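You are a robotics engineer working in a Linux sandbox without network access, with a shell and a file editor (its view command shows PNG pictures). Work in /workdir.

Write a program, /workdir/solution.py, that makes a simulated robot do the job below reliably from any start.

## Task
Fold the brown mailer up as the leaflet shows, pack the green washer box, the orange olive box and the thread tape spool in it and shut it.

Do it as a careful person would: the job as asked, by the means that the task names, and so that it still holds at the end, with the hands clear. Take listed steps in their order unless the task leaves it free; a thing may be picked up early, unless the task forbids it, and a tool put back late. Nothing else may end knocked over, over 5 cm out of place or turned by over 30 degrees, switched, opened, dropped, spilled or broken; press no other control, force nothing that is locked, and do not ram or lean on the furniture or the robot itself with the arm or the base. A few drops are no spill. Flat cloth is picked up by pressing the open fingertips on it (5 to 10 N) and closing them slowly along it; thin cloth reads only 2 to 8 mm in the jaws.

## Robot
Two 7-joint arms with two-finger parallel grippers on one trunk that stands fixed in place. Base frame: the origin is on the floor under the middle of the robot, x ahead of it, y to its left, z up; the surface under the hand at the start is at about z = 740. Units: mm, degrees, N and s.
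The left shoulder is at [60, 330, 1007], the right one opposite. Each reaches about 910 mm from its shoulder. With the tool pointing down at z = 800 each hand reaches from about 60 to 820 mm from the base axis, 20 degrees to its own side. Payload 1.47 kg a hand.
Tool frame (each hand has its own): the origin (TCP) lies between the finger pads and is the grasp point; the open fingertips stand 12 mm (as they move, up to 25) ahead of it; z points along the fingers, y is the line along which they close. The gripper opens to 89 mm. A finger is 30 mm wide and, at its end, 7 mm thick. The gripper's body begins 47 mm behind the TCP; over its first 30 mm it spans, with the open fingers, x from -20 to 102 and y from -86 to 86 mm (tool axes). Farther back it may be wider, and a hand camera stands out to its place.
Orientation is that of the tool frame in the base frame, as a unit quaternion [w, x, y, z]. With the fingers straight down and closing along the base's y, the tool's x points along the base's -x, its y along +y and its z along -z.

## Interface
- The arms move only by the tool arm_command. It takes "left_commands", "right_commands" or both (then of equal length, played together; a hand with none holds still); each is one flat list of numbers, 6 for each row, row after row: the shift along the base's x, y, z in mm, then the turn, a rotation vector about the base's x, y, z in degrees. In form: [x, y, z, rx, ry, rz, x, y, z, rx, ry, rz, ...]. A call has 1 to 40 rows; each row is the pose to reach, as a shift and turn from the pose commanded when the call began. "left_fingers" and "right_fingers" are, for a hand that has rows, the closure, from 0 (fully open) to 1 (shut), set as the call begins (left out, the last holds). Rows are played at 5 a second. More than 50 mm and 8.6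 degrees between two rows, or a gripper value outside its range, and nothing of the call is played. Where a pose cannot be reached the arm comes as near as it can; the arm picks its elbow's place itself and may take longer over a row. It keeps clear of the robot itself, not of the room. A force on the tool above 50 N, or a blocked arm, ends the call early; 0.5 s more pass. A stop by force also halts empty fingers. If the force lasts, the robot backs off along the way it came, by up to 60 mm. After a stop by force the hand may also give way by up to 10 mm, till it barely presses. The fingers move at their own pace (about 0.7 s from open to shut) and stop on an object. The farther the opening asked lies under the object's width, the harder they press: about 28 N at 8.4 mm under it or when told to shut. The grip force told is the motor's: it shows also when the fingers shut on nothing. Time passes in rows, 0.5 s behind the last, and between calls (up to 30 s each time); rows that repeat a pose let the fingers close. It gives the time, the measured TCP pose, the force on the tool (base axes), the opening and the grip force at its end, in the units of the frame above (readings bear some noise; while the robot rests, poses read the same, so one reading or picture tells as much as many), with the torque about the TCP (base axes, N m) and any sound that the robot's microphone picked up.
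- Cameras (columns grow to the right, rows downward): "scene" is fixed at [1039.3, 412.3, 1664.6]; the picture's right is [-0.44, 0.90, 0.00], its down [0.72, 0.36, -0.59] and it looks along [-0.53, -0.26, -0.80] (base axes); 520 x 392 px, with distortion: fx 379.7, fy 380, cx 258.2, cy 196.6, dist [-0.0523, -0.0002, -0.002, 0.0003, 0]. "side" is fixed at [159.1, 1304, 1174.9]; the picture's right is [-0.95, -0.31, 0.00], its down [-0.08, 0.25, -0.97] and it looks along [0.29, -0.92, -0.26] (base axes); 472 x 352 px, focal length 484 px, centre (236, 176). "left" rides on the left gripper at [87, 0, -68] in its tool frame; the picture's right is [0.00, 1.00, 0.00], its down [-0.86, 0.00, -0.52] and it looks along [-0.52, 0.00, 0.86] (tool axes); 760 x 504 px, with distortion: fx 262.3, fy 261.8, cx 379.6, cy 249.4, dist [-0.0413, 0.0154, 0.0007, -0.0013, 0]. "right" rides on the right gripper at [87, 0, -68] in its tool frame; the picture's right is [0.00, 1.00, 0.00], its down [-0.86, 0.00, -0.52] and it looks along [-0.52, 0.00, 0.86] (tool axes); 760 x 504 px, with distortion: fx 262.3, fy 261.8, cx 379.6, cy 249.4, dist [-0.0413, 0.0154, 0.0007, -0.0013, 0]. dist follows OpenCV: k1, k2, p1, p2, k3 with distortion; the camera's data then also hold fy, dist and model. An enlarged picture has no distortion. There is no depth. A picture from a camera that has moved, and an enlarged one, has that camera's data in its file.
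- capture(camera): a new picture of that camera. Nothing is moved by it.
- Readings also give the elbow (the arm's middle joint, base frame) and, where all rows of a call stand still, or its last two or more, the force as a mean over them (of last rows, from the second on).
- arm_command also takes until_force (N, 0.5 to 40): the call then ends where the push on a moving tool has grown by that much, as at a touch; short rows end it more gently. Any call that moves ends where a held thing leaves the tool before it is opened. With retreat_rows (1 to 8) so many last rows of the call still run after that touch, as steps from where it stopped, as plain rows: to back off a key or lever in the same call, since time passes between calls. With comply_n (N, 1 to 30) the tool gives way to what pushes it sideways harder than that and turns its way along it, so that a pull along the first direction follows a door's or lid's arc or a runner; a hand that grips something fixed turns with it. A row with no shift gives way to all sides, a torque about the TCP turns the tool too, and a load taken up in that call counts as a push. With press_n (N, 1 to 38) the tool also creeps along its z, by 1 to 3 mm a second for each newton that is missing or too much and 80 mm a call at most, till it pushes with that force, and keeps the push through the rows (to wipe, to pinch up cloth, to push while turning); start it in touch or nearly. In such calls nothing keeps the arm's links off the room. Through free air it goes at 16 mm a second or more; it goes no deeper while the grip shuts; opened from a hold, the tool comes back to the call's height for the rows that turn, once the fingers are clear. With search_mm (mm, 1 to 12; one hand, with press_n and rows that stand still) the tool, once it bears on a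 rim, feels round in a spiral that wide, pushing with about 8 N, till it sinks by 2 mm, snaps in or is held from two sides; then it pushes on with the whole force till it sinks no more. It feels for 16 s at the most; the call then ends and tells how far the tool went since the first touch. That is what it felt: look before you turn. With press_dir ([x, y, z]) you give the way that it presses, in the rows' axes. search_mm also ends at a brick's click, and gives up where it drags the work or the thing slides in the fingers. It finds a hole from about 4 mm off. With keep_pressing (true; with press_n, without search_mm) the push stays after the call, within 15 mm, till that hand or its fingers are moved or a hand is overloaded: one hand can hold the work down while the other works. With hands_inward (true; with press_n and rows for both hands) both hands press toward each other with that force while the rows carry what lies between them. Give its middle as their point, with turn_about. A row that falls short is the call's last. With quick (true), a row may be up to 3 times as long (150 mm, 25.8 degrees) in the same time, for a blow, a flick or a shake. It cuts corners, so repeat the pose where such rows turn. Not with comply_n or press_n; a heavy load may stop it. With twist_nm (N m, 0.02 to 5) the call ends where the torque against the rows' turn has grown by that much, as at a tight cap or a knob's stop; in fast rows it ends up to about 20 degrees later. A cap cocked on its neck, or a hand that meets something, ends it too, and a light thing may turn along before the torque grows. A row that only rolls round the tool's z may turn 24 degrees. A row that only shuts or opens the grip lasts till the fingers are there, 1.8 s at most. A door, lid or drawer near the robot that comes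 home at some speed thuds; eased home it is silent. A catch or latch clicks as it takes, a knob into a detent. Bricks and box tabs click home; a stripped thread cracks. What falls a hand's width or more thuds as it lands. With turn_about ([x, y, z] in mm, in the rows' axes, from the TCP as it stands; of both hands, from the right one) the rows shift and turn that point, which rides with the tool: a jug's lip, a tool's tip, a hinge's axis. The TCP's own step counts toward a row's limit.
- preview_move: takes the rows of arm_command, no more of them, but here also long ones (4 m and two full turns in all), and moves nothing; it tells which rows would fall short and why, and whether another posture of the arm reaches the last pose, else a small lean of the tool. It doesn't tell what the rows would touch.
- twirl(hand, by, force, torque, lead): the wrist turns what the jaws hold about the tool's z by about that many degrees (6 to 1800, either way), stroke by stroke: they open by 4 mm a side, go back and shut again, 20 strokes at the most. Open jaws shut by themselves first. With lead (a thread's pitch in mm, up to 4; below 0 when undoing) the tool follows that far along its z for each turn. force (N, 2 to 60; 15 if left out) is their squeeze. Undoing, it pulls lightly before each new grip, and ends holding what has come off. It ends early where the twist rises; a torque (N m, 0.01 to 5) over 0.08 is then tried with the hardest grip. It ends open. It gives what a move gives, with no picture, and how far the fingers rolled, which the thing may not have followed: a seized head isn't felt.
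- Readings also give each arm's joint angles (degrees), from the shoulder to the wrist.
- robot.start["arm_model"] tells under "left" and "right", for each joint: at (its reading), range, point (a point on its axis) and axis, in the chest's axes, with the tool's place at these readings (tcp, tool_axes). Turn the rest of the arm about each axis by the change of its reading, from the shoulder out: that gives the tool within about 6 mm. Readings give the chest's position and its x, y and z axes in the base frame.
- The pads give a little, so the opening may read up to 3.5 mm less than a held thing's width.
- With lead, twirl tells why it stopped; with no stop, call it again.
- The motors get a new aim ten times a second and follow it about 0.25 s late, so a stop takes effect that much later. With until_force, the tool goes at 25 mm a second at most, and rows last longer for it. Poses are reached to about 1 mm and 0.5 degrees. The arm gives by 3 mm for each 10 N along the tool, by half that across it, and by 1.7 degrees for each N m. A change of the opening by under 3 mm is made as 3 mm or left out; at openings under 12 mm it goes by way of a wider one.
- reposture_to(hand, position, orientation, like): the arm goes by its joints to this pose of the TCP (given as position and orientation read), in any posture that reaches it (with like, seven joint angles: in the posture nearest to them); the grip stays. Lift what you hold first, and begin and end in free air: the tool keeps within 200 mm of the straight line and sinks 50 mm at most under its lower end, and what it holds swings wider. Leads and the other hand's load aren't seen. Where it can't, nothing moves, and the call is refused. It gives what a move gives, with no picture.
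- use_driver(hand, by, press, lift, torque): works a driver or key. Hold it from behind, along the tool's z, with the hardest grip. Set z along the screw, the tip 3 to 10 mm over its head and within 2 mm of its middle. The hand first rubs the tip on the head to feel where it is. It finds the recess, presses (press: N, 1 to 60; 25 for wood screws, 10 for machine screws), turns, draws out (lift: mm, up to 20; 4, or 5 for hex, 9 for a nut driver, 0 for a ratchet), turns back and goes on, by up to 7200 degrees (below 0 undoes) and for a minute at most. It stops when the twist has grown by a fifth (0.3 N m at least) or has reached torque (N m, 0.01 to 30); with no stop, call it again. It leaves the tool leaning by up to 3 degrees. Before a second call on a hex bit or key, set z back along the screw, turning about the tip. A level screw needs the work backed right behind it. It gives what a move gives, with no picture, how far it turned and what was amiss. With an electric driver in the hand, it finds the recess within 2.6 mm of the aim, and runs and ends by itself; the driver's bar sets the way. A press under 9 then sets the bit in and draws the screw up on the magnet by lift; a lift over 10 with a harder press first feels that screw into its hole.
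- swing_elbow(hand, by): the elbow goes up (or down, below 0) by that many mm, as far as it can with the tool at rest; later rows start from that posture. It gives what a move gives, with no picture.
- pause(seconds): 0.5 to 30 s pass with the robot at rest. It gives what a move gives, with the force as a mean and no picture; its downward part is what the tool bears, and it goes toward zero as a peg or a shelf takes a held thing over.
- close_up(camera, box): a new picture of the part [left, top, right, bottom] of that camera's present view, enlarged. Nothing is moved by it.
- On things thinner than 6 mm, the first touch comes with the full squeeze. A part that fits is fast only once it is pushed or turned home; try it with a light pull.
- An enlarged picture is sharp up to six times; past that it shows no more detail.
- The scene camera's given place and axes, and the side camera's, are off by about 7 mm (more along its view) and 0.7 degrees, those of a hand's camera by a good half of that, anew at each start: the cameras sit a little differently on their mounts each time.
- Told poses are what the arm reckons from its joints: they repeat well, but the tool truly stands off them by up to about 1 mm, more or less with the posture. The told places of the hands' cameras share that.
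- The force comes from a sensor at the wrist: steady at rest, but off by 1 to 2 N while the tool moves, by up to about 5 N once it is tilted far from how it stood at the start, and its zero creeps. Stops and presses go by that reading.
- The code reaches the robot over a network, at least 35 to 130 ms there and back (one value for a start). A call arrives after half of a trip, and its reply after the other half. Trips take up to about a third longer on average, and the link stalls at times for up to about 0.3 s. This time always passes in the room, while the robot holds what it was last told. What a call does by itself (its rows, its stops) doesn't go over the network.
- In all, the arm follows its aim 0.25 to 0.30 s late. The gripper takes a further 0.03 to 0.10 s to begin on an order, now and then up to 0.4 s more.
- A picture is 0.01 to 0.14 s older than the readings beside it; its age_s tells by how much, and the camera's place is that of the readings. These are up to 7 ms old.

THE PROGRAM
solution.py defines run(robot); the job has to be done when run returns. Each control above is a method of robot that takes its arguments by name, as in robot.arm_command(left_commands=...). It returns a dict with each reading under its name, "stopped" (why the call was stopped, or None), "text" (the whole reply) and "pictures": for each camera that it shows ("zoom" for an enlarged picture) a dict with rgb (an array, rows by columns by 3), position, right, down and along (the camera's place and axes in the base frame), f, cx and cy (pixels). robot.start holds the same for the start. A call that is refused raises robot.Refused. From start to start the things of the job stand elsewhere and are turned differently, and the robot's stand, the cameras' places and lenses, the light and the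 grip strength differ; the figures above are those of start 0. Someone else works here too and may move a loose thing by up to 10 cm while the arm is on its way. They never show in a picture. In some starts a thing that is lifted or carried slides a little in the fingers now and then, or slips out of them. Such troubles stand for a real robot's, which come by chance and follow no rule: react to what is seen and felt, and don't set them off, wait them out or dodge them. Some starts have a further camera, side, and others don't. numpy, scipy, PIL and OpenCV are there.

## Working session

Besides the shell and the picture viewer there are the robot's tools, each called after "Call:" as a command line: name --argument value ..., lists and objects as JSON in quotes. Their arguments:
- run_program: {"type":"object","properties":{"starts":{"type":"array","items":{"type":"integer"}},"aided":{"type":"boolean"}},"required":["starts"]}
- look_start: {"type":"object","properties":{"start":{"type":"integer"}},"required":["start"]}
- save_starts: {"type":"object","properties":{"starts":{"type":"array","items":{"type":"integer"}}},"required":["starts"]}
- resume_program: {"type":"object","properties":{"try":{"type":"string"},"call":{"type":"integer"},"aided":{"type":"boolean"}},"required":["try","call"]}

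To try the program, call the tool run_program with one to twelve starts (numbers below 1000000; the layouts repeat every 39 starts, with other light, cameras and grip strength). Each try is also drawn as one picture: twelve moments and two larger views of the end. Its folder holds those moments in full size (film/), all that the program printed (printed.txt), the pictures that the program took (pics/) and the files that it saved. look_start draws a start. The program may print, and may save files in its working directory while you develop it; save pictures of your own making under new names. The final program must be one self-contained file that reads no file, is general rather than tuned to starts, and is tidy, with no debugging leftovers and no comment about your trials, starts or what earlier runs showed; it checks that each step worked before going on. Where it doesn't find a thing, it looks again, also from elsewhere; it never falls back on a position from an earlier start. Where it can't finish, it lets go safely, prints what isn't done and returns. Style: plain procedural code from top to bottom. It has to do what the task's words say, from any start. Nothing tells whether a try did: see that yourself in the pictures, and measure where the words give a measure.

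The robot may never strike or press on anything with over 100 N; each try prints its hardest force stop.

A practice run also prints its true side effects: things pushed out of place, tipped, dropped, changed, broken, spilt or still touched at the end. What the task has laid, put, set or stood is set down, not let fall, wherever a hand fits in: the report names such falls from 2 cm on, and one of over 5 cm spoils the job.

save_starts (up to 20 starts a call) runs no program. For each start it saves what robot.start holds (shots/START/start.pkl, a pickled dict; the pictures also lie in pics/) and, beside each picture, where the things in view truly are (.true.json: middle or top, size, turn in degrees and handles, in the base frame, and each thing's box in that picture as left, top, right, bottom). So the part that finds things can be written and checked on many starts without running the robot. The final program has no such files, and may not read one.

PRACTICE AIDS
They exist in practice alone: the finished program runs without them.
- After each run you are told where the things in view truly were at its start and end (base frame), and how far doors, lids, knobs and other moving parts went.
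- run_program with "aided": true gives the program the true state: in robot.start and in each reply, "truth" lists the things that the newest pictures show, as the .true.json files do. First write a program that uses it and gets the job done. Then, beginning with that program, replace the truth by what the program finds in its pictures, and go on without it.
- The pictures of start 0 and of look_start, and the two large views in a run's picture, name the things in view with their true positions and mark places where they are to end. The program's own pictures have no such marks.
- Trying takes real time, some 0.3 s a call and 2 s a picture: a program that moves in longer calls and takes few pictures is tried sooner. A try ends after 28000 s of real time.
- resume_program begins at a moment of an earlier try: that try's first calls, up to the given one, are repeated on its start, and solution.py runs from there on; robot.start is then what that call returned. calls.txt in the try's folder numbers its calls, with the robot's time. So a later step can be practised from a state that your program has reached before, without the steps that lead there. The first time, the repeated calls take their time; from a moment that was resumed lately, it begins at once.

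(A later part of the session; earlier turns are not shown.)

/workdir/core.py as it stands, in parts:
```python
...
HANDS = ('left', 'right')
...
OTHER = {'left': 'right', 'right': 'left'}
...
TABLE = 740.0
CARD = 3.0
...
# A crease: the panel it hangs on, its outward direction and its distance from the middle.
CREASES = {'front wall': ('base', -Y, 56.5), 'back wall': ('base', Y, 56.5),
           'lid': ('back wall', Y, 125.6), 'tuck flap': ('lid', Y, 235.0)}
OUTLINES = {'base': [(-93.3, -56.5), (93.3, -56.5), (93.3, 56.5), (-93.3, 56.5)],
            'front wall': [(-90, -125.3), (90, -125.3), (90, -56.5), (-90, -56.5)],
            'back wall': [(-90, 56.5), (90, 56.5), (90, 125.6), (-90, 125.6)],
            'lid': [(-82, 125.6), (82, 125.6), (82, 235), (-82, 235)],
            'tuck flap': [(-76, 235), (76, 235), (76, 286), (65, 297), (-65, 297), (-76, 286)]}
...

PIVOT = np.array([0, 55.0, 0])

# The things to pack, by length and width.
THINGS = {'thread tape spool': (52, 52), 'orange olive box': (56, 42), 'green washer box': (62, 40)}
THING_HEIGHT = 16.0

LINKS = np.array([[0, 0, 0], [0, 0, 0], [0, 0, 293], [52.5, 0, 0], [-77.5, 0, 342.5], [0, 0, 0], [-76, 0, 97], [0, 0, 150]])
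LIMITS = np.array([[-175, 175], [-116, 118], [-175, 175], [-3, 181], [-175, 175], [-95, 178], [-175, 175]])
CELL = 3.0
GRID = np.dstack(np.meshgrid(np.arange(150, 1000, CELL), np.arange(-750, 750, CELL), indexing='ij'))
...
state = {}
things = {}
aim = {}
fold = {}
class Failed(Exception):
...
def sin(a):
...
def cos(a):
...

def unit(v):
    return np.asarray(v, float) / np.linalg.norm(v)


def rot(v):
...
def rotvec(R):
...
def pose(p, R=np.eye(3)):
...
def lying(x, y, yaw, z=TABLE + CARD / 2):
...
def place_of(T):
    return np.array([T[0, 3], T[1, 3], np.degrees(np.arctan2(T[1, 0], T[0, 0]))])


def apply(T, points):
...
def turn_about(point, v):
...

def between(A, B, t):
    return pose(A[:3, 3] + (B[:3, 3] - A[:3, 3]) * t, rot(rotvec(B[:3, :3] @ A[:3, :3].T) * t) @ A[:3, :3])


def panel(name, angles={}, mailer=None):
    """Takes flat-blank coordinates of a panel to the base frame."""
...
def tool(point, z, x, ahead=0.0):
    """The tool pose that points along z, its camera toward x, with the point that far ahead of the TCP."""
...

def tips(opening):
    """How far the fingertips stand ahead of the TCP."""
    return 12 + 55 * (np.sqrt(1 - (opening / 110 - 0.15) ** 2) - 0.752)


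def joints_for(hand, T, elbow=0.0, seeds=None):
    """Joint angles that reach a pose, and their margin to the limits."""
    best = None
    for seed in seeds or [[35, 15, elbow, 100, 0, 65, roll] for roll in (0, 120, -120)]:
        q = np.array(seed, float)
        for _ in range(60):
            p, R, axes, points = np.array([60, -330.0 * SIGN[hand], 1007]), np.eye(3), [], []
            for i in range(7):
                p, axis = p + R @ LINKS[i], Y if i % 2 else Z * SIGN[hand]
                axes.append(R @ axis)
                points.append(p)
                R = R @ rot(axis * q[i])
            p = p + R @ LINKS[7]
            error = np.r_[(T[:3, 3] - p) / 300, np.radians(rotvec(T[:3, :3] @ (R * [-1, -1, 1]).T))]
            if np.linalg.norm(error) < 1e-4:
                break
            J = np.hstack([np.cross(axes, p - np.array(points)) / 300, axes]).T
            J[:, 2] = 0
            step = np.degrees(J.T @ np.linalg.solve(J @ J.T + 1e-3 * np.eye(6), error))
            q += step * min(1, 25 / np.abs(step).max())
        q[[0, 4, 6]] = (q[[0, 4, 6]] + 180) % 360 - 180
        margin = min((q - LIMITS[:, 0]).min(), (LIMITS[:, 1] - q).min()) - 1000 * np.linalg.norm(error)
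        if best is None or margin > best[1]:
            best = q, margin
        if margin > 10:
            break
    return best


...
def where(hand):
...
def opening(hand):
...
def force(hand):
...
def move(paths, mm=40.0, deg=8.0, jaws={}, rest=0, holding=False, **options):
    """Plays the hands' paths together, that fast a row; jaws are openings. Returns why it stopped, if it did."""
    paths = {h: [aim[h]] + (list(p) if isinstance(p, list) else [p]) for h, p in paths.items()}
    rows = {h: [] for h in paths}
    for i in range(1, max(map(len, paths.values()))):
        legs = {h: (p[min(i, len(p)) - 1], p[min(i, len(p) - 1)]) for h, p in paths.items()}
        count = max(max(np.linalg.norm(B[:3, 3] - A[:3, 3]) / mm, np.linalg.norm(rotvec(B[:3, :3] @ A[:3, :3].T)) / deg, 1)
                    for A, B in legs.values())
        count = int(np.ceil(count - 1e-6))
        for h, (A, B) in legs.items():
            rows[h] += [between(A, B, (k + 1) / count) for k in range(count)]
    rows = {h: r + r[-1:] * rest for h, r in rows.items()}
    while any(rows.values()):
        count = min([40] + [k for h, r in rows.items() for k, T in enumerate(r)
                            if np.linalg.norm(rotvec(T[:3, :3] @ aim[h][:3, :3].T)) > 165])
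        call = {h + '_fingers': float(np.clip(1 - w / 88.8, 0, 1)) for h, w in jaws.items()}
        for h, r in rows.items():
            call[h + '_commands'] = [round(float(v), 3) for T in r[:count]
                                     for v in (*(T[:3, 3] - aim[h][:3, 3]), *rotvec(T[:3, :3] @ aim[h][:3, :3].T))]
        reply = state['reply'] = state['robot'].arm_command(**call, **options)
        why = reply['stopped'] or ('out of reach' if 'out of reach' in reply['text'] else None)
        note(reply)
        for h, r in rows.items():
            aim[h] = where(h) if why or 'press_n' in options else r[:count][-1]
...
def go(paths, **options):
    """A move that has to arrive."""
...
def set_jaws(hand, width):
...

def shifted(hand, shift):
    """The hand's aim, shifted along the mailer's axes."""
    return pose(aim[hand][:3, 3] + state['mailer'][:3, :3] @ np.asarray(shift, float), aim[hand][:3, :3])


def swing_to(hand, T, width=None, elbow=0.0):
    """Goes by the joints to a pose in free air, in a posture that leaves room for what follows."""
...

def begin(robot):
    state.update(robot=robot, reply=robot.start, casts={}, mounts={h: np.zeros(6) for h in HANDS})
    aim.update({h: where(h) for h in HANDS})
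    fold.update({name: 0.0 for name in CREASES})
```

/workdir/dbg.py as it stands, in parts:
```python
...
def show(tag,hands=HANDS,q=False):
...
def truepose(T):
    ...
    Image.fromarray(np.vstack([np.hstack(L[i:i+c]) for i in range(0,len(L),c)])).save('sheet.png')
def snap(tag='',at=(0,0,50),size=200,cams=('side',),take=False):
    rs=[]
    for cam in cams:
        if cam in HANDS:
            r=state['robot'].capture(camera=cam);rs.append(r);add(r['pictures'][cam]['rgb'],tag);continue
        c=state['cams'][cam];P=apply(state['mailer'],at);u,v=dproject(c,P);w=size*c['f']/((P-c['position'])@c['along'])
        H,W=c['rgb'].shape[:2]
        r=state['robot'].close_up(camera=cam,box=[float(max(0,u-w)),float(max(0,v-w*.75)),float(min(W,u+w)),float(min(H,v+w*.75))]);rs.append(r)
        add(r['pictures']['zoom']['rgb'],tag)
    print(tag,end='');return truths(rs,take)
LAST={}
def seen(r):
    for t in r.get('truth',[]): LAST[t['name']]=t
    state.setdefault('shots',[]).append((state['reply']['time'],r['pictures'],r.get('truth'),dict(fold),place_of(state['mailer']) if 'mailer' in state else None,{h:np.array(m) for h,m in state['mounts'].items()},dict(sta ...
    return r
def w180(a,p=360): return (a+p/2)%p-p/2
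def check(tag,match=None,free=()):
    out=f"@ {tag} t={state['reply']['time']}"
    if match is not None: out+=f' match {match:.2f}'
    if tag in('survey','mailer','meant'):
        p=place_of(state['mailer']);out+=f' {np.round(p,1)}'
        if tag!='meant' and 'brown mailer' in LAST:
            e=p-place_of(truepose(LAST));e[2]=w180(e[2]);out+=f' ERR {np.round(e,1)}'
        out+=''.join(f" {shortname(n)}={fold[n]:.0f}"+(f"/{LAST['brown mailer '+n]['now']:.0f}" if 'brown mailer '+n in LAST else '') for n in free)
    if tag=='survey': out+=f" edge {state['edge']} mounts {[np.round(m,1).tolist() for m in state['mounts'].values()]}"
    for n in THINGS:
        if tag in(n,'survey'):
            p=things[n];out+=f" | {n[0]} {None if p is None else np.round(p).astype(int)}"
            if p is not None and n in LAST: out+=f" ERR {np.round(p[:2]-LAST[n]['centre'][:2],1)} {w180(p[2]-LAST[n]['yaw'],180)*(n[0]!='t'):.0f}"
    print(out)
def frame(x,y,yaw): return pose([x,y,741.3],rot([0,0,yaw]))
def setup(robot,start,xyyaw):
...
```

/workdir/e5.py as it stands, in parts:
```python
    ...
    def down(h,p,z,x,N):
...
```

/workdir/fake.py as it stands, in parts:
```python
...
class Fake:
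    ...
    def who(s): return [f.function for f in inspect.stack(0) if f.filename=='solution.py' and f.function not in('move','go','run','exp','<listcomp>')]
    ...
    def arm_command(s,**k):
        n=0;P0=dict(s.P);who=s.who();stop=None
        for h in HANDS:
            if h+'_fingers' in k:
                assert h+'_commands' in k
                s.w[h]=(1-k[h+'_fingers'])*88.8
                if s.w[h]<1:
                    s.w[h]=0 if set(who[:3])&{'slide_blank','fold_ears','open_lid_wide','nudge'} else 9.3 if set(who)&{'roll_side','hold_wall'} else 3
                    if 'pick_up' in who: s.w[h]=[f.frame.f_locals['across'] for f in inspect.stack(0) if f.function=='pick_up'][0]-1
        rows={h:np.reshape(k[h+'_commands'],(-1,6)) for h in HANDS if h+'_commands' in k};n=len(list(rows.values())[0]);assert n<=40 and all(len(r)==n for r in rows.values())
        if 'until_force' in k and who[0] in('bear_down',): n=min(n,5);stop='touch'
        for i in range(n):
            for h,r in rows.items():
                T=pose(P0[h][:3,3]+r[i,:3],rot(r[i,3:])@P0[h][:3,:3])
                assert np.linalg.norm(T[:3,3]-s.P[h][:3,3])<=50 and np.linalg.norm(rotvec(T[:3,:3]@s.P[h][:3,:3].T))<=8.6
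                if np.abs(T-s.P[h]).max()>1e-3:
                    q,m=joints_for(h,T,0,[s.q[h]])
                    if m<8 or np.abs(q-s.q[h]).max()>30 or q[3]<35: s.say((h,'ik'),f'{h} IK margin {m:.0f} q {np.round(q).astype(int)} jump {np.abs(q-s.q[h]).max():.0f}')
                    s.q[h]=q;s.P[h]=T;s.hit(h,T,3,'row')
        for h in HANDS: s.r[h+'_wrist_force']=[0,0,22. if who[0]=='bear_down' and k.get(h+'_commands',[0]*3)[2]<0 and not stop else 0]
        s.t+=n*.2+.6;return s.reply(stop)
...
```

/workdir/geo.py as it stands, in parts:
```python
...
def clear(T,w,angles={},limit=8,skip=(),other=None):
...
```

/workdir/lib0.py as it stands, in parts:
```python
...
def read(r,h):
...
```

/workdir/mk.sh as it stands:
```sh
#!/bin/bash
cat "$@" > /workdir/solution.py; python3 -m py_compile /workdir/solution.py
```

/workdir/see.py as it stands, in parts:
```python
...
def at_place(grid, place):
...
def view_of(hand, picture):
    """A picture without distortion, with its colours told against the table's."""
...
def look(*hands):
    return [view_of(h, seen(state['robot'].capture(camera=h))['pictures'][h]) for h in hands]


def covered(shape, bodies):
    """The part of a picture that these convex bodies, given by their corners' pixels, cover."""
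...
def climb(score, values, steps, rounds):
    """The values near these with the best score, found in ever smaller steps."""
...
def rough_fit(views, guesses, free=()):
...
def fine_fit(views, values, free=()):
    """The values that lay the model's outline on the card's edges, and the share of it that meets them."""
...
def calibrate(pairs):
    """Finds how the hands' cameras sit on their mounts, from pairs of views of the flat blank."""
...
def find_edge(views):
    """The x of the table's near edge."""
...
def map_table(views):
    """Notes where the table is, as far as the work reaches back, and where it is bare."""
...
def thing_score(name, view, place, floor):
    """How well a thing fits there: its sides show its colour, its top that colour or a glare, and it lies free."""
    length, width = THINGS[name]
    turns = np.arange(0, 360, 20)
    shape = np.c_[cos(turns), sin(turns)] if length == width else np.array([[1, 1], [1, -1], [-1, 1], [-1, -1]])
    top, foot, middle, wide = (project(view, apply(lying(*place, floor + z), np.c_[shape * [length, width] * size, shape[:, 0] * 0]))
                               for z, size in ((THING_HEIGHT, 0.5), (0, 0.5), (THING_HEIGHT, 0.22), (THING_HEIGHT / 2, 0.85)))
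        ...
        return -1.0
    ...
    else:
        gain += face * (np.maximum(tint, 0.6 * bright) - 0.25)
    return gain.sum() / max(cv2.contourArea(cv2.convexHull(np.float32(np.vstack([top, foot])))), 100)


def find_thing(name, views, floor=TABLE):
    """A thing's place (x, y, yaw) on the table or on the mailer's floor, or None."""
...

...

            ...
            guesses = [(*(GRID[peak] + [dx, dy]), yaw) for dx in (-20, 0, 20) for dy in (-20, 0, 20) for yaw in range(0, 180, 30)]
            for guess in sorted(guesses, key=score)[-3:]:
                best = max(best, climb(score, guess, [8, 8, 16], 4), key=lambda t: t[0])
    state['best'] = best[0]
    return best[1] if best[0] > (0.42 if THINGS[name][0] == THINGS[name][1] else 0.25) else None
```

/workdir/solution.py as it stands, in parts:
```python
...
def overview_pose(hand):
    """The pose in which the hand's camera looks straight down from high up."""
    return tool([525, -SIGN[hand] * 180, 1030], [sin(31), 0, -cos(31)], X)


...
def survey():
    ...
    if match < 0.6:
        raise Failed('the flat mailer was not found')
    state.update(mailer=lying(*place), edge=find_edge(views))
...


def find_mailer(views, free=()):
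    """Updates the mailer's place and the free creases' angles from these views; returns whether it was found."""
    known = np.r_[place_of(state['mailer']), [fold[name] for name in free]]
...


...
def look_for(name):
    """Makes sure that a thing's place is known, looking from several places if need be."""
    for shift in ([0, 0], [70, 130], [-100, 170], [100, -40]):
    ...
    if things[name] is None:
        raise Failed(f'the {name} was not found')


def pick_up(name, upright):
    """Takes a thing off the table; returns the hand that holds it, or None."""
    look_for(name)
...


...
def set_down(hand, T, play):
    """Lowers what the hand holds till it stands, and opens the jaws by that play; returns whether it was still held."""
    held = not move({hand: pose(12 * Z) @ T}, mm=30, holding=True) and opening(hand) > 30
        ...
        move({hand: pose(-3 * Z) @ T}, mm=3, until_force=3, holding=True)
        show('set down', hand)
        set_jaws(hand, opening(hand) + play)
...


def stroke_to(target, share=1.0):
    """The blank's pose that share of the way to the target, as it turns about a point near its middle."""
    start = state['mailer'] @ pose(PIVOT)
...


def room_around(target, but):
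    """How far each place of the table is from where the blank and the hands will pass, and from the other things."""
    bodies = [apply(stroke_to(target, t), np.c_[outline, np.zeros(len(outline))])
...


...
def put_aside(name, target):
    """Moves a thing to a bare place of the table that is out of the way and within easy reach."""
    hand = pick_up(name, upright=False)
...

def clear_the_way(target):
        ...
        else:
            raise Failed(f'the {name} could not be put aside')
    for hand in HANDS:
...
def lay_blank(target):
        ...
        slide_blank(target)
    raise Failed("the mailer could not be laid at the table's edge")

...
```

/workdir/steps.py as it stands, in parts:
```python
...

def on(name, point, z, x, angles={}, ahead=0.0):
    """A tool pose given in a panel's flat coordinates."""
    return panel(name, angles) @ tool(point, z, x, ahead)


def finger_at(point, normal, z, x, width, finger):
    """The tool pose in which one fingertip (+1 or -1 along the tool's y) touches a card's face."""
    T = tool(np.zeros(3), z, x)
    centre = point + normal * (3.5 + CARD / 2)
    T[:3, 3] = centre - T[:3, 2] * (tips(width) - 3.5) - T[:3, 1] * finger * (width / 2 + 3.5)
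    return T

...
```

```bash
cd /workdir && python3 - <<'E'
import re
s=open('core.py').read()
s=s.replace("PIVOT = np.array([0, 55.0, 0])\n","""# The blank is dragged about this point; the fingertips slip on it, so they go farther than it is to go.
PIVOT = np.array([0, 55.0, 0])
SLIP = 1.6
""")
s=s.replace("""# The things to pack, by length and width.
THINGS = {'thread tape spool': (52, 52), 'orange olive box': (56, 42), 'green washer box': (62, 40)}
THING_HEIGHT = 16.0
""","""# The things to pack, by length and width. The hand fits only into the middle of the mailer,
# so each is set down there (x, y) and then pushed along x to its place.
THINGS = {'green washer box': (62, 40), 'orange olive box': (56, 42), 'thread tape spool': (52, 52)}
PLACES = {'green washer box': (-10, 24, -43), 'orange olive box': (0, -23, -46), 'thread tape spool': (21, -12, 21)}
THING_HEIGHT = 16.0
PACKING_LEAN = 8.0
""")
s=s.replace("LINKS = np.array","SHOULDERS = {hand: np.array([60, -330 * sign, 1007.0]) for hand, sign in SIGN.items()}\nLINKS = np.array",1)
s=s.replace("p, R, axes, points = np.array([60, -330.0 * SIGN[hand], 1007]), np.eye(3), [], []","p, R, axes, points = SHOULDERS[hand], np.eye(3), [], []")
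s=s.replace("def unit(v):","""def wrap(angle):
    return (angle + 180) % 360 - 180


def heading(v):
    return np.degrees(np.arctan2(v[1], v[0]))


def unit(v):""")
s=s.replace("np.degrees(np.arctan2(T[1, 0], T[0, 0]))])","heading(T[:3, 0])])")
s=s.replace("q[[0, 4, 6]] = (q[[0, 4, 6]] + 180) % 360 - 180","q[[0, 4, 6]] = wrap(q[[0, 4, 6]])")
s=s.replace("def between(A, B, t):","""def apart(A, B):
    \"\"\"The distance and the angle between two poses.\"\"\"
    return np.array([np.linalg.norm(B[:3, 3] - A[:3, 3]), np.linalg.norm(rotvec(B[:3, :3] @ A[:3, :3].T))])


def between(A, B, t):""")
s=s.replace("""        count = max(max(np.linalg.norm(B[:3, 3] - A[:3, 3]) / mm, np.linalg.norm(rotvec(B[:3, :3] @ A[:3, :3].T)) / deg, 1)
                    for A, B in legs.values())
        count = int(np.ceil(count - 1e-6))
""","""        count = int(np.ceil(max(max(*apart(A, B) / [mm, deg], 1) for A, B in legs.values()) - 1e-6))
""")
s=s.replace("""        count = min([40] + [k for h, r in rows.items() for k, T in enumerate(r)
                            if np.linalg.norm(rotvec(T[:3, :3] @ aim[h][:3, :3].T)) > 165])
""","""        count = min([40] + [k for h, r in rows.items() for k, T in enumerate(r) if apart(aim[h], T)[1] > 165])
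""")
s=s.replace("def tips(opening):","""def on(name, point, z, x, angles={}, ahead=0.0):
    \"\"\"A tool pose given in a panel's flat coordinates.\"\"\"
    return panel(name, angles) @ tool(point, z, x, ahead)


def twist(hand, T):
    \"\"\"How far a hand that points down has its camera turned from straight away from its shoulder.\"\"\"
    return SIGN[hand] * wrap(heading(T[:3, 3] - SHOULDERS[hand]) - heading(T[:3, 0]))


def tips(opening):""")
s=s.replace("""def shifted(hand, shift):
    \"\"\"The hand's aim, shifted along the mailer's axes.\"\"\"
    return pose(aim[hand][:3, 3] + state['mailer'][:3, :3] @ np.asarray(shift, float), aim[hand][:3, :3])
""","""def shifted(T, x=0.0, y=0.0, z=0.0):
    \"\"\"A pose, shifted along the mailer's axes.\"\"\"
    return pose(state['mailer'][:3, :3] @ [x, y, z]) @ T
""")
s=s.replace("def begin(robot):","""def swing_both(poses, width):
    for hand in sorted(HANDS, key=lambda h: -apart(poses[h], aim[OTHER[h]])[0]):
        swing_to(hand, poses[hand])
    go(poses, jaws={h: width for h in HANDS}, rest=3)


def begin(robot):""")
open('core.py','w').write(s)

s=open('see.py').read()
s=s.replace("""            for guess in sorted(guesses, key=score)[-3:]:
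                best = max(best, climb(score, guess, [8, 8, 16], 4), key=lambda t: t[0])
""","""            tries = [climb(score, guess, [8, 8, 16], 4) for guess in sorted(guesses, key=score)[-3:]]
            tries.append(climb(score, max(tries, key=lambda t: t[0])[1] + [0, 0, 90], [8, 8, 16], 4))
            best = max([best] + tries, key=lambda t: t[0])
""")
s=s.replace("0.6 * bright) - 0.25)","0.6 * bright) - 0.15)")
s=s.replace("else 0.25) else None","else 0.2) else None")
open('see.py','w').write(s)
E
python3 - <<'E'
import numpy as np
SIGN={'left':-1}
def heading(v): return np.degrees(np.arctan2(v[1], v[0]))
print(-1*((heading([360,-330])-180+180)%360-180))
E
cat > lay.py <<'E'


# ---------------------------------------------------------------- looking over the table

def overview_pose(hand, x):
    """The pose in which the hand's camera looks straight down from high up."""
    return tool([x, -SIGN[hand] * 180, 1030], [sin(31), 0, -cos(31)], X)


def overview():
    swing_both({h: overview_pose(h, state['edge'] + 130) for h in HANDS}, 80)
    return look(*HANDS)


def survey():
    """Finds the table's edge, the blank and the things, and with them how the cameras sit."""
    pairs = [[view_of(h, state['reply']['pictures'][h]) for h in HANDS]]
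    for hand in sorted(HANDS, key=lambda h: -apart(overview_pose(h, 500), aim[OTHER[h]])[0]):
        swing_to(hand, overview_pose(hand, 500), 80)
        pairs.append(look(*HANDS))
    place, match = fine_fit(pairs[-1], calibrate(pairs))
    state.update(mailer=lying(*place), edge=find_edge(pairs[-1]))
    views = pairs[0] + pairs[-1]
    map_table(views)
    for name in THINGS:
        things[name] = find_thing(name, views)
    check('survey', match)
    if match < 0.6 and not find_mailer(overview()):
        raise Failed('the flat mailer was not found')


def find_mailer(views, free=()):
    """Updates the mailer's place and the free creases' angles from these views; returns whether it was found."""
    known = np.r_[place_of(state['mailer']), [fold[name] for name in free]]
    values, match = fine_fit(views, rough_fit(views, [known], free), free)
    if match < 0.75:
        guesses = [known + np.r_[dx, dy, turn, np.zeros(len(free))]
                   for dx in (-70, 0, 70) for dy in (-70, 0, 70) for turn in (-30, 0, 30)]
        values, match = max((values, match), fine_fit(views, rough_fit(views, guesses, free), free), key=lambda t: t[1])
    if match > 0.55:
        state['mailer'] = lying(*values[:3])
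        fold.update(zip(free, values[3:]))
    match = check('mailer', match, free)
    return match > 0.55


def viewpoint(hand, y=-15.0):
    """A pose from which the hand's camera sees the whole mailer from the side."""
    s = SIGN[hand]
    return on('base', [s * 200, y, 240], [-s * sin(10), 0, -cos(10)], s * X)


def look_at_mailer(hand, *free):
    for y in (-15, -70, 30):
        if apart(aim[hand], viewpoint(hand, y)).max() > 12:
            swing_to(hand, viewpoint(hand, y), 80)
        if find_mailer(look(hand), free):
            return
    raise Failed('the mailer was not found')


# ---------------------------------------------------------------- handling the things

def grasp_pose(name, hand, packing):
    """The best pose to take a thing in, or None; for packing, it is by its ends and leans as in the mailer."""
    x, y, yaw = things[name]
    length, width = THINGS[name]
    outward = unit([x, y, 1007] - SHOULDERS[hand])
    if length == width:
        yaw = heading(outward)
    options = []
    for turn in (90, 270) if packing and length != width else (0, 90, 180, 270):
        camera = rot(Z * (yaw + turn))[:, 0]
        for lean in [-PACKING_LEAN] if packing else np.sign(camera @ outward) * np.array([0, 15, 30]):
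            T = tool([x, y, TABLE + 4.5 + 12 * sin(abs(lean))], sin(lean) * camera - cos(lean) * Z, camera, tips(width))
            if joints_for(hand, pose(25 * outward) @ T)[1] > 10 and abs(twist(hand, T)) < 150:
                options.append((6 * abs(lean) + abs(twist(hand, T) - 70 * packing) + 50 * (turn % 180 > 0 and length != width), T))
    return min(options, key=lambda option: option[0])[1] if options else None


def hand_for(name):
    return 'left' if things[name][1] > state['mailer'][1, 3] * 0.3 else 'right'


def rise(hand):
    """Lifts the hand to a height that clears the mailer, and returns that height."""
    safe = TABLE + (130 if fold['front wall'] < 10 else 270)
    if aim[hand][2, 3] < safe - 35:
        go({hand: shifted(aim[hand], z=safe - aim[hand][2, 3])}, mm=48)
    return safe


def look_for(name):
    """Makes sure that a thing's place is known, looking from several places if need be."""
    for x, y in ((130, 0), (190, 130), (40, 170), (210, -40)):
        if things[name] is None:
            for hand in HANDS:
                rise(hand)
            swing_both({h: pose(-SIGN[h] * y * Y) @ overview_pose(h, state['edge'] + x) for h in HANDS}, 80)
            things[name] = find_thing(name, look(*HANDS))
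            check(name)
    if things[name] is None:
        raise Failed(f'the {name} was not found')


def pick_up(name, packing):
    """Takes a thing off the table; returns the hand that holds it, or None."""
    look_for(name)
    hand = hand_for(name)
    for attempt in range(4):
        grasp = grasp_pose(name, hand, packing)
        if grasp is None:
            return None
        hover = shifted(grasp, z=110)
        near = apart(hover, aim[hand]).max()
        if attempt and near < 25:
            break
        if near > 45:
            swing_to(hand, shifted(hover, z=max(0, rise(hand) - hover[2, 3])))
        go({hand: hover}, mm=48, jaws={hand: 86}, rest=2)
        things[name] = find_thing(name, look(hand))
        check(name)
        if things[name] is None:
            return None
    else:
        return None
    across = THINGS[name][int(abs(rot(Z * things[name][2])[:, 1] @ grasp[:3, 1]) > 0.7)]
    go({hand: shifted(grasp, z=22)}, jaws={hand: across + 24})
    if not move({hand: grasp}, mm=5, until_force=8):
        set_jaws(hand, 0)
    show('grasped', hand)
    if abs(opening(hand) - across + 1) < 5 and not move({hand: shifted(aim[hand], z=35)}, mm=15, holding=True):
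        return hand
    set_jaws(hand, across + 24)
    go({hand: hover})
    return None


def set_down(hand, T, play):
    """Lowers what the hand holds till it stands, and opens the jaws by that play; returns whether it was still held."""
    held = not move({hand: shifted(T, z=24)}, mm=25, holding=True) and opening(hand) > 30
    if held:
        move({hand: shifted(T, z=-3)}, mm=3, until_force=3, holding=True)
        show('set down', hand)
        set_jaws(hand, opening(hand) + play)
    return held


def stroke_to(target, share):
    """The blank's pose that share of the way to the target, as it turns about a point near its middle."""
    start = state['mailer'] @ pose(PIVOT)
    end = target @ pose(PIVOT)
    return pose(between(start, end, min(1, 2 * share))[:3, 3], between(start, end, share)[:3, :3]) @ pose(-PIVOT)


def room_around(target, but=None):
    """How far each place of the table is from where the blank and the hands will pass, and from the other things."""
    bodies = [apply(stroke_to(target, t), np.c_[outline, np.zeros(len(outline))])
              for t in np.linspace(0, 1, 40) for outline in OUTLINES.values()]
    bodies += [apply(target, [(s * x, y, 0) for x, y in zone for s in (-1, 1)])
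               for zone in ([(330, -70), (330, 0)], [(235, -60), (235, 180), (150, 250)])]
    bodies += [place + np.array([[45, 45, 0], [45, -45, 0], [-45, 45, 0], [-45, -45, 0]])
               for name, place in things.items() if but and name != but and place is not None]
    taken = covered(GRID.shape[:2], [(body[:, :2] - GRID[0, 0])[:, ::-1] / CELL for body in bodies])
    return cv2.distanceTransform(np.uint8(taken == 0), cv2.DIST_L2, 5) * CELL


def is_in_the_way(name, target):
    return at_place(room_around(target), things[name]) < 45 or grasp_pose(name, hand_for(name), True) is None


def put_aside(name, target):
    """Moves a thing to a bare place of the table that is out of the way and within easy reach."""
    hand = pick_up(name, packing=False)
    if hand:
        bare = cv2.morphologyEx(np.uint8(state['bare']), cv2.MORPH_CLOSE, np.ones((2, 2)))
        room = np.minimum(room_around(target, name) - 12, cv2.distanceTransform(bare, cv2.DIST_L2, 5) * CELL)
        room[(np.abs(np.linalg.norm(GRID - SHOULDERS[hand][:2], axis=2) - 490) > 140) | (GRID[..., 1] * SIGN[hand] > 0)] = 0
        room[np.abs(GRID[..., 0] - state['edge'] - 230) > 170] = 0
        spot = GRID.reshape(-1, 2)[(20 * np.minimum(room, 52) - np.linalg.norm(GRID - things[name][:2], axis=2)).argmax()]
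        above = pose([*(spot - things[name][:2]), 0]) @ aim[hand]
        if not move({hand: above}, mm=30, holding=True) and set_down(hand, shifted(above, z=-35), 20):
            things[name][:2] = spot
        go({hand: shifted(aim[hand], z=100)}, mm=48, rest=1)
        things[name] = find_thing(name, look(hand))
        check(name)


def clear_the_way(target):
    for name in sorted(THINGS, key=lambda n: 0 if things[n] is None else -abs(things[n][1])):
        for attempt in range(5):
            look_for(name)
            if not is_in_the_way(name, target):
                break
            put_aside(name, target)
        else:
            raise Failed(f'the {name} could not be put aside')


# ---------------------------------------------------------------- laying the blank at the table's edge

def slide_blank(target):
    """Drags the blank one stroke toward the target, under two fingertips."""
    turn = np.clip(wrap(place_of(target)[2] - place_of(state['mailer'])[2]), -90 / SLIP, 90 / SLIP)
    start = apply(state['mailer'], PIVOT)
    shift = apply(target, PIVOT) - start
    shift *= min(1, 120 / np.linalg.norm(shift))

    def fingertip(hand, share, height=0.0):
        turned = rot(Z * SLIP * turn * (share - 0.5))
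        middle = start + shift / 2 + (SLIP * shift + 3 * unit(shift)) * (share - 0.5)
        return tool(middle + turned @ [0, -SIGN[hand] * 88, CARD / 2 + height], -Z, turned[:, 0], tips(0))

    go({h: [fingertip(h, 0, 120), fingertip(h, 0, 30)] for h in HANDS}, mm=48, jaws={h: 0 for h in HANDS})
    go({h: fingertip(h, 0, 6) for h in HANDS}, mm=12, rest=1)
    go({h: aim[h] for h in HANDS}, rest=8, press_n=15)
    show('pressed')
    move({h: [fingertip(h, t) @ np.linalg.inv(fingertip(h, 0)) @ aim[h] for t in np.linspace(0, 1, 11)[1:]] for h in HANDS},
         mm=15, deg=5, press_n=15, rest=1)
    go({h: shifted(aim[h], z=20) for h in HANDS}, mm=10)
    go({h: shifted(aim[h], z=120) for h in HANDS}, mm=48)
    state['mailer'] = pose(shift) @ turn_about(start, Z * turn) @ state['mailer']
    check('meant')


def lay_blank():
    """Brings the blank square to the robot, with its front wall over the table's edge."""
    target = lying(state['edge'] + 90, np.clip(apply(state['mailer'], PIVOT)[1], -30, 30), -90)
    clear_the_way(target)
    for attempt in range(12):
        for hand in HANDS:
            rise(hand)
        if not find_mailer(overview()):
            raise Failed('the flat mailer was not found')
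        x, y, yaw = place_of(np.linalg.inv(target) @ state['mailer'])
        if abs(x) < 25 and abs(y) < 8 and abs(yaw) < 4:
            return
        slide_blank(target)
    raise Failed("the mailer could not be laid at the table's edge")
E
cat > fold.py <<'E'


# ---------------------------------------------------------------- front and back wall

def grip_card(hand, what, thickness=CARD):
    set_jaws(hand, 0)
    show(what, hand)
    if not thickness - 2 < opening(hand) < thickness + 4:
        raise Failed(f'the {what} is not in the jaws')


def let_go(hand, width=45):
    set_jaws(hand, width)
    go({hand: shifted(aim[hand], z=75)})


def bear_down(hand, newtons):
    """Lowers the fingertips onto the card and leaves them pressing straight down."""
    go({hand: aim[hand]}, rest=2)
    idle = force(hand)
    if not move({hand: shifted(aim[hand], z=-20)}, mm=2, until_force=3):
        raise Failed('the hand found nothing to press on')
    outward = unit((aim[hand][:3, 3] - SHOULDERS[hand]) * [1, 1, 0])
    error = -newtons * Z
    for _ in range(4):
        go({hand: pose(error * [0.25, 0.25, 0.42] + 0.12 * error[2] * outward) @ aim[hand]}, mm=4, rest=2)
        error = force(hand) - idle - newtons * Z
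        if np.linalg.norm(error[:2]) < 2 and abs(error[2]) < 0.2 * newtons:
            break


def front_grip(x, camera, angle=90.0, out=0.0):
    return on('front wall', [x, -116.5, 0], Y, camera * X, {'front wall': angle}, out)


def raise_front():
    """While the left hand holds the back wall down, the right one lifts the rest like a book's cover, then lays the base back."""
    def book(angle):
        return state['mailer'] @ turn_about([0, 56.5, 0], -X * angle)

    def ramp(angle, depth):
        along = np.array([0, cos(max(60, angle)), -sin(max(60, angle))])
        edge = apply(np.linalg.inv(state['mailer']) @ book(angle), [35, -125.3, -CARD / 2])
        return on('base', edge + np.cross(X, along) * 30, along, -X, ahead=tips(60) - depth)

    def gripped(angle, front):
        return book(angle) @ np.linalg.inv(state['mailer']) @ front_grip(35, -1, front)

    hold = on('base', [-20, 95, 12], [0, -sin(20), -cos(20)], Y, ahead=tips(60))
    swing_to('left', shifted(hold, z=58), 60)
    go({'left': hold})
    bear_down('left', 22)
    swing_to('right', shifted(ramp(0, 15), y=-15, z=80), 60)
    find_mailer(look('right'))
    go({'right': [shifted(ramp(0, 15), y=-12), ramp(0, 15)]}, mm=15)
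    for a, b in ((0, 10), (10, 30), (30, 60)):
        go({'right': [ramp(t, 15 + t / 5) for t in np.linspace(a, b, 6)]}, mm=12, rest=1)
    go({'right': gripped(66, 0)}, jaws={'right': 0}, mm=4, rest=3)
    show('gripped')
    if opening('right') < 1:
        raise Failed('the front wall is not in the jaws')
    go({'right': [gripped(a, 0) for a in np.linspace(66, 90, 5)]}, mm=15)
    go({'right': [gripped(a, 90 - a) for a in np.linspace(90, 50, 6)]}, mm=15)
    go({'left': shifted(aim['left'], z=15)})
    go({'left': [shifted(aim['left'], z=40), shifted(aim['left'], x=-230, z=120)]})
    go({'right': [gripped(a, 90 - a) for a in np.linspace(50, 0, 8)]}, mm=12)
    show('down', 'right')
    fold.update({'front wall': 90, 'back wall': 38})


def crease_walls():
    """Folds both walls well past upright, so that they spring back to nearly that; the back one is turned by a wing."""
    def wing(wall, lid, out=0.0, raised=0.0):
        hinge = state['mailer'] @ turn_about([0, -56.5, 0], X * raised) @ np.linalg.inv(state['mailer'])
        return hinge @ on('lid', [-126, 192, 0], [cos(25), -sin(25), 0], -Y, {'back wall': wall, 'lid': lid}, out)

    go({'right': [front_grip(35, -1, a) for a in np.linspace(90, 138, 6)]}, mm=12, rest=1)
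    go({'right': [front_grip(35, -1, a) for a in np.linspace(138, 50, 10)]}, mm=12)
    fold['front wall'] = 50
    look_at_mailer('left', 'back wall')
    now = fold['back wall']
    swing_to('left', wing(now, 0, 70), 45)
    go({'left': wing(now, 0)}, mm=15)
    grip_card('left', 'wing')
    for a, b in ((now, 90), (90, 120), (120, 148)):
        go({'left': [wing(t, np.interp(t, [100, 148], [0, -20]), 0, np.interp(t, [now, now + 25], [0, 2]))
                     for t in np.linspace(a, b, 6)]}, mm=12, rest=2)
    show('page')
    snap('page')
    go({'left': [wing(t, -6, 0, 1) for t in np.linspace(135, 76, 8)]}, mm=12)
    set_jaws('left', 45)
    go({'left': wing(76, -6, 80), 'right': [front_grip(35, -1, a) for a in np.linspace(50, 77, 4)]}, mm=20)
    let_go('right')
    fold.update({'front wall': 72, 'back wall': 62, 'lid': -6})


# ---------------------------------------------------------------- ears

def hold_front(hand):
    s = SIGN[hand]
    look_at_mailer(OTHER[hand], 'front wall', 'back wall', 'lid')
    angle = min(90, fold['front wall'] + 15)
    swing_to(hand, front_grip(s * 42, s, angle, 75), 60)
    go({hand: front_grip(s * 42, s, angle)}, mm=15)
    grip_card(hand, 'front wall')
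    go({hand: front_grip(s * 42, s)}, mm=10)
    fold['front wall'] = 90


def peg(hand, wall, angle, radius):
    """The pose in which the shut fingers bear an ear to that angle."""
    s, (_, up, at) = SIGN[hand], CREASES[wall + ' wall']
    slope, height, camera, swings = (34, 30, -Y, [-10, -5, 15, 35]) if wall == 'back' else (60, 26, s * X, [-10, 0, 10, 20])
    swing = np.interp(angle, [-25, 0, 60, 160], swings)
    T = tool(np.zeros(3), -cos(slope) * (s * cos(swing) * X - sin(swing) * up) - sin(slope) * Z, camera)
    lean = np.interp(angle, [-34, 0], [58, 72]) if wall == 'back' else 90
    W = panel(wall + ' wall', {wall + ' wall': lean}, np.eye(4))
    face = W[:3, :3] @ [s * sin(angle), 0, -cos(angle)]
    point = apply(W, np.array([s * (90 + radius * cos(angle)), 0, radius * sin(angle)]) + up * (at + height))
    T[:3, 3] = point + face * (5.5 + np.abs(face @ T[:3, :2]) @ [11, 2]) - T[:3, 2] * (tips(0) - 4)
    T[2, 3] += max(0, 21 - apply(T, [0, 0, tips(0)])[2])
    return state['mailer'] @ T


def fold_ears(hand):
    s = SIGN[hand]
    for wall, top in (('back', 160), ('front', 155)):
        start, last = peg(hand, wall, -34, 41), peg(hand, wall, 70, 36)
        swing_to(hand, shifted(start, x=s * 55, z=70), 0)
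        go({hand: [shifted(start, x=s * 45, z=10), start]}, mm=20)
        go({hand: [peg(hand, wall, a, np.interp(a, [30, 90], [40, 34])) for a in np.linspace(-12, top, 15)]}, mm=10, rest=2)
        show('ear', hand)
        go({hand: [peg(hand, wall, a, 34) for a in np.linspace(top, 85, 6)]
            + [last, shifted(last, x=s * 50, z=20), shifted(last, x=s * 70, z=90)]}, mm=15)
        fold[f'{hand} {wall} ear'] = 76


def pinch_ears(hand):
    """Takes both ears of a side together and pushes them down, which stands both walls upright."""
    def pads(y, z, tilt, out=0.0):
        return on('base', [SIGN[hand] * 90.5, y, z], [0, sin(tilt), -cos(tilt)], -Y, ahead=tips(0) + out)

    swing_to(hand, pads(14, 29, 30, 90), 40)
    go({hand: pads(14, 29, 30)}, mm=15)
    grip_card(hand, 'ears')
    for y, z, tilt in ((6, 13, 15), (-1, 2, 0), (-4, -4, 0), (-6, -9, 0)):
        go({hand: pads(y, z, tilt)}, mm=3, deg=4, rest=2)
        show('pushed', hand)
        if force(hand)[2] > 33:
            break
    for _ in range(2):
        go({hand: where(hand)}, mm=5, rest=2)
    show('settled', hand)
    fold.update({'back wall': 90, f'{hand} back ear': 90, f'{hand} front ear': 90})


def open_lid_wide():
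    def push(angle):
        P = panel('lid', {'lid': angle}, np.eye(4))
        return on('base', apply(P, [-40, 208, 5]), [0.25, 0.62, -0.74], -X, ahead=tips(0) - 3.5)

    swing_to('left', push(20), 0)
    go({'left': [push(a) for a in (0, -25, -47, -25, 0)]}, mm=12)
    fold['lid'] = -12


# ---------------------------------------------------------------- side walls

def roll_side(hand):
    """The other hand lifts the mailer to let the open jaws under a side; they roll it up over the ears and squeeze it home."""
    s, holder = SIGN[hand], OTHER[hand]

    def jaws(x, z, slope, width=60):
        inward = np.array([-s * sin(slope), 0, cos(slope)])
        along = np.array([-s * cos(slope), 0, -sin(slope)]) * cos(6) + Y * sin(6)
        return on('base', np.array([s * x, -27, z]) + inward * width / 2, along, Y, ahead=tips(width))

    level = aim[holder]
    swing_to(hand, jaws(310, 90, 40), 60)
    go({holder: shifted(level, z=112), hand: jaws(310, 30, 40)}, mm=15)
    go({hand: [jaws(290, 14, 40), jaws(262, 14, 40)]}, mm=15)
    snap('under')
    go({holder: [shifted(level, z=80), level], hand: [aim[hand], jaws(236, 15, 40)]}, mm=12)
    for path in ([(200, 41, 40), (165, 57, 40), (136, 58, 40), (96.5, 52, 40)], [(96, 48, 55), (96, 45, 68), (96, 42, 90)]):
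        go({hand: [jaws(*p) for p in path]}, mm=8, deg=4, rest=2)
    show('plough')
    for width, z in ((46, 32), (36, 8)):
        go({hand: jaws(96, z, 90, width)}, jaws={hand: width}, mm=6, rest=1)
    go({hand: jaws(94.8, 7, 90, 9.7)}, jaws={hand: 0}, rest=5)
    show('squeezed')
    set_jaws(hand, 24)
    show('heard ' + str(state['reply'].get('heard')), ())
    grip_card(hand, 'side wall', 9)
    fold.update({f'{hand} {part}': 90 for part in ('outer wall', 'wall top', 'inner wall', 'front ear', 'back ear')})


def seat_walls():
    """Presses both side walls down, so that their tabs sit fully in the slots."""
    def spot(hand, x, height):
        return on('base', [SIGN[hand] * x, -12, 71 + height], -Z, SIGN[hand] * X, ahead=tips(30))

    swing_both({h: spot(h, 150, 70) for h in HANDS}, 30)
    go({h: [spot(h, 90, 25), spot(h, 90, 4)] for h in HANDS}, mm=20)
    go({h: aim[h] for h in HANDS}, rest=12, press_n=22)
    show('seated')
    go({h: [spot(h, 90, 30), spot(h, 200, 90)] for h in HANDS})


def fold_tray():
    raise_front()
    snap('raised')
    crease_walls()
    snap('walls')
    hold_front('right')
    fold_ears('left')
    let_go('right')
    go({'right': shifted(aim['right'], x=150, z=30)})
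    hold_front('left')
    fold_ears('right')
    snap('ears')
    pinch_ears('right')
    let_go('left')
    open_lid_wide()
    snap('pinched')
    roll_side('left')
    snap('left')
    set_jaws('right', 30)
    go({'right': shifted(aim['right'], z=110)})
    roll_side('right')
    go({h: aim[h] for h in HANDS}, jaws={h: 30 for h in HANDS}, rest=3)
    go({h: [shifted(aim[h], z=90), shifted(aim[h], SIGN[h] * 120, -30, 170)] for h in HANDS})
    snap('right')
    look_at_mailer('right', 'lid')
    seat_walls()
    snap('tray')


# ---------------------------------------------------------------- packing

def in_tray(x, y, width, height=0.0):
    return on('base', [x, y, CARD / 2 + 6.2 + height], [0, sin(PACKING_LEAN), -cos(PACKING_LEAN)], -Y, ahead=tips(width))


def carry(hand, place, turned):
    """Takes the hand on its level to a place and to that twist; returns why it stopped, if it did."""
    start, path = aim[hand], []
    for share in np.linspace(0, 1, 9)[1:]:
        T = pose(share * (place - start[:3, 3]) * [1, 1, 0]) @ start
        turn = SIGN[hand] * (twist(hand, T) - np.interp(share, [0, 1], [twist(hand, start), turned]))
        path.append(turn_about(T[:3, 3], Z * turn) @ T)
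    return move({hand: path}, mm=35, holding=True)


def find_in_tray(hand, name):
    """Looks into the mailer; returns the thing's place in it, or None."""
    go({hand: in_tray(0, 5, 80, 105)}, jaws={hand: 80}, mm=25, rest=2)
    place = find_thing(name, look(hand), TABLE + CARD)
    things[name] = place
    check(name)
    if place is not None:
        place = place_of(np.linalg.inv(state['mailer']) @ lying(*place))
    return place if place is not None and abs(place[0]) < 70 and abs(place[1]) < 45 else None


def nudge(hand, start, end, y):
    """Pushes along x with the shut fingers; start and end are where their face is."""
    back = 7.5 * np.sign(start - end)
    go({hand: in_tray(start + 2 * back, y, 0, 30)}, jaws={hand: 0}, mm=25)
    if not move({hand: in_tray(start + 2 * back, y, 0, 1)}, mm=5, until_force=6):
        move({hand: in_tray(end + back, y, 0, 1)}, mm=4, until_force=6, rest=1)
    show('nudged', hand)
    go({hand: [shifted(aim[hand], x=back), shifted(aim[hand], x=back, z=80)]}, mm=25)


def put_in(hand, name):
    """Carries a thing round the mailer's side, sets it down inside and pushes it to its place; returns whether it is in."""
    x, y, end = PLACES[name]
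    length = THINGS[name][0]
    above = in_tray(x, y, length, 95)
    if (move({hand: shifted(aim[hand], z=above[2, 3] - aim[hand][2, 3])}, mm=25, holding=True)
            or carry(hand, apply(state['mailer'], [SIGN[hand] * 280, -20, 0]), twist(hand, above))):
        return False
    look_at_mailer(OTHER[hand], 'lid')
    if move({hand: [in_tray(SIGN[hand] * 150, -15, length, 95), in_tray(x, y, length, 95)]}, mm=25, holding=True):
        return False
    if set_down(hand, in_tray(x, y, length), 8):
        go({hand: shifted(aim[hand], z=30)}, mm=10)
        if end != x:
            nudge(hand, x + length / 2, end + length / 2, y)
    go({hand: shifted(aim[hand], z=above[2, 3] - aim[hand][2, 3])}, mm=25)
    return find_in_tray(hand, name) is not None


def pack(name):
    for attempt in range(5):
        look_for(name)
        watcher = OTHER[hand_for(name)]
        rise(watcher)
        swing_to(watcher, viewpoint(watcher), 80)
        hand = pick_up(name, packing=True)
        if hand and put_in(hand, name):
            snap(name[:6], size=130)
            return
    raise Failed(f'the {name} could not be packed')


# ---------------------------------------------------------------- wings, tuck flap and lid

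def wall_grip(hand, out=0.0):
    return on('base', [SIGN[hand] * 90, -15, 28], [0, sin(22), -cos(22)], -Y, ahead=tips(9) + out)


def hold_wall(hand):
    swing_to(hand, shifted(wall_grip(hand, 110), x=SIGN[hand] * 90), 34)
    go({hand: [wall_grip(hand, 80), wall_grip(hand, 50), wall_grip(hand)]}, mm=20)
    grip_card(hand, 'side wall', 9)


def let_go_wall(hand):
    set_jaws(hand, 30)
    go({hand: [wall_grip(hand, 70), shifted(wall_grip(hand, 110), x=SIGN[hand] * 110)]}, mm=25)


def crease_tuck(hand):
    """Folds the tuck flap only so far that it still springs against the front wall, which keeps the lid shut."""
    s = SIGN[hand]

    def grip(angle, out=0.0):
        return on('tuck flap', [s * 60, 270, 0], [-s * cos(20), -sin(20), 0], -Y, {'tuck flap': angle}, out)

    swing_to(hand, grip(0, 70), 60)
    go({hand: grip(0)}, mm=15)
    grip_card(hand, 'tuck flap')
    go({hand: [grip(a) for a in np.linspace(0, 112, 12)]}, mm=15, rest=2)
    go({hand: [grip(a) for a in np.linspace(112, 62, 6)]}, mm=15)
    set_jaws(hand, 45)
    go({hand: grip(62, 90)})
    fold['tuck flap'] = 60


def crease_wing(hand):
    """Sweeps a wing round onto the lid with the open jaws and squeezes it nearly flat, so that it springs back to square."""
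    s = SIGN[hand]

    def jaws(x, z, swing, width):
        normal = np.array([s * sin(swing), 0, cos(swing)])
        along = np.array([-s * cos(swing), 0, sin(swing)]) * cos(25) - Y * sin(25)
        return on('lid', np.array([s * x, 175, z]) - normal * width / 2, along, -Y, ahead=tips(width))

    swing_to(hand, jaws(220, -50, 25, 62), 62)
    go({hand: jaws(134, -20, 25, 62)}, mm=25)
    for path in ([(131, 15, 25), (119, 35, 22)], [(97, 44, 12), (72, 43, 0), (44, 36, 0)]):
        go({hand: [jaws(*p, 62) for p in path]}, mm=10, rest=1)
    for width in (38, 14):
        go({hand: jaws(42, width - 1.5, 0, width)}, jaws={hand: width}, mm=4, rest=2)
    show('hem', hand)
    go({hand: jaws(58, 30, 0, 36)}, jaws={hand: 36}, mm=6, rest=1)
    go({hand: [jaws(x, z, 0, 36) for x, z in ((75, 34), (100, 32), (220, 20))]}, mm=15)
    fold[f'{hand} lid wing'] = 91


def hold_rim(hand):
    s = SIGN[hand]
    rim = on('base', [s * 102, -8, 68.3], [-s * sin(18), 0, -cos(18)], s * X, ahead=tips(50))
    swing_to(hand, shifted(rim, x=s * 100, z=70), 50)
    go({hand: [shifted(rim, x=s * 10, z=25), shifted(rim, z=6)]}, mm=20)
    bear_down(hand, 26)


def straddle(lid, tuck, width, pitch=None, reach=None):
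    """Fingertips either side of the tuck flap's crease; pitch leaves the lid's finger free, reach the flap's."""
    L, F = (panel(name, {'lid': lid, 'tuck flap': tuck}, np.eye(4)) for name in ('lid', 'tuck flap'))
    front = apply(F, [42, 265, -2])
    if pitch is None:
        backs = apply(L, [[42, y, -2] for y in np.arange(160, 235, 0.25)])
        across = unit(backs[np.argmin(np.abs(np.linalg.norm(backs - front, axis=1) - width))] - front)
    else:
        across = np.array([0, cos(pitch), sin(pitch)])
    if reach is not None:
        front = apply(L, [42, 235 - reach, -2]) - across * width
    return on('base', front + across * width / 2, np.cross(across, X), -X, ahead=tips(width) - 1.5)


def shut_lid(hand):
    """Brings the lid down with the tuck flap pinched in, lets the flap go behind the front wall and presses the lid home."""
    def part(path, **options):
        go({hand: path}, mm=8, deg=5, rest=1, **options)

    first = straddle(fold['lid'], 60, 66, -20)
    swing_to(hand, shifted(first, z=90), 66)
    part([shifted(first, z=40), first] + [straddle(a, 62 + a / 7, 66, -20) for a in (0, 14, 28)])
    part([straddle(30, 68, 40)], jaws={hand: 40})
    for path in ([(37, 85), (44, 102)], [(49, 113), (56, 114)], [(63, 111), (69, 106)]):
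        part([straddle(*p, 40) for p in path], until_force=18)
    snap('tucked', size=150)
    part([straddle(70, 100, 62, 20, 38)], jaws={hand: 62})
    part([straddle(a, 90, 62, 20, 38) for a in (77, 84)], until_force=18)
    move({hand: straddle(92, 90, 62, 20, 38)}, mm=8, deg=5, rest=1, until_force=15)
    show('shut')
    part([shifted(aim[hand], y=-5, z=30)])
    fold.update({'lid': 90, 'tuck flap': 90})


def close_mailer():
    for hand in HANDS:
        rise(hand)
    swing_to('right', viewpoint('right'), 80)
    look_at_mailer('left', 'lid')
    hold_wall('right')
    crease_tuck('left')
    crease_wing('left')
    hold_wall('left')
    let_go_wall('right')
    crease_wing('right')
    let_go_wall('left')
    snap('wings', size=150)
    look_at_mailer('right', 'lid', 'tuck flap', 'left lid wing', 'right lid wing')
    hold_rim('left')
    go({'right': shifted(aim['right'], z=90)})
    shut_lid('right')
    go({'left': [shifted(aim['left'], z=30), shifted(aim['left'], x=-100, z=80)], 'right': shifted(aim['right'], z=80)})
    look_at_mailer('right', 'lid')
    snap('end', size=150)
E
cat > e9.py <<'E'
def exp(robot):
    begin(robot);state['cams']=robot.start['pictures']
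    survey()
    lay_blank()
    fold_tray()
    for name in THINGS: pack(name)
    close_mailer()
    print('DONE')
E
python3 - <<'E'
s=open('/workdir/dbg.py').read()
s=s.replace("def snap(tag='',at=(0,0,50),size=200,cams=('side',),take=False):\n    rs=[]\n    for cam in cams:\n","def snap(tag='',at=(0,0,50),size=200,cams=('scene',),take=False):\n    rs=[]\n    for cam in cams:\n        if cam not in state['cams']: continue\n")
s=s.replace("""def seen(r):
    for t in r.get('truth',[]): LAST[t['name']]=t
""","""def seen(r):
    if state.get('lastt')!=state['reply']['time']: LAST.clear()
    state['lastt']=state['reply']['time']
    for t in r.get('truth',[]): LAST[t['name']]=t
""")
s=s.replace("""    if tag=='survey': out+=""","""        if tag=='mailer' and 'brown mailer' in LAST and state.get('override',True):
            ea=[abs(fold[n]-LAST['brown mailer '+n]['now']) for n in free if 'brown mailer '+n in LAST]
            if match<=.55 or np.abs(e).max()>4 or max(ea+[0])>6:
                out+=' OVERRIDE';match=1;state['mailer']=lying(*place_of(truepose(LAST)))
                fold.update({n:LAST['brown mailer '+n]['now'] for n in free if 'brown mailer '+n in LAST})
    if tag=='survey': out+=""")
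s=s.replace("    print(out)\n","    print(out);return match\n")
s=s.replace("if p is not None and n in LAST: out+=","out+=f\" s{state.get('best',0):.2f}\"*(tag==n)\n            if p is None and n in LAST: out+=f\" TRUE {LAST[n]['centre']}\"\n            if p is not None and n in LAST: out+=")
open('/workdir/dbg.py','w').write(s)
s=open('/workdir/fake.py').read()
s=s.replace("9.3 if set(who)&{'roll_side','hold_wall'}","9.3 if set(who)&{'roll_side','hold_wall'}")
s=s.replace("        for h in HANDS: s.r[h+'_wrist_force']","""        if who[0]=='set_down' and 'put_in' in who and 'until_force' in k:
            nm=[f.frame.f_locals['name'] for f in inspect.stack(0) if f.function=='put_in'][0];things[nm]=place_of(state['mailer']@lying(PLACES[nm][2],PLACES[nm][1],0))
        for h in HANDS: s.r[h+'_wrist_force']""")
open('/workdir/fake.py','w').write(s)
E
./mk.sh core.py see.py lay.py fold.py dbg.py e9.py && export OMP_NUM_THREADS=1 && time python3 fake.py 16 -q -c 2>&1 | cut -c1-200
```

```text
-137.48955292199912
==== start 16
  ## swing_to<survey right big swing [  43  -14   -4  117   -1   77 -141] -> [ 22 -22   0 139 -20  35  36]
  ## swing_to<survey left big swing [  85  -35  -48  117  -25   88 -136] -> [ 22 -22   0 139 -20  35  36]
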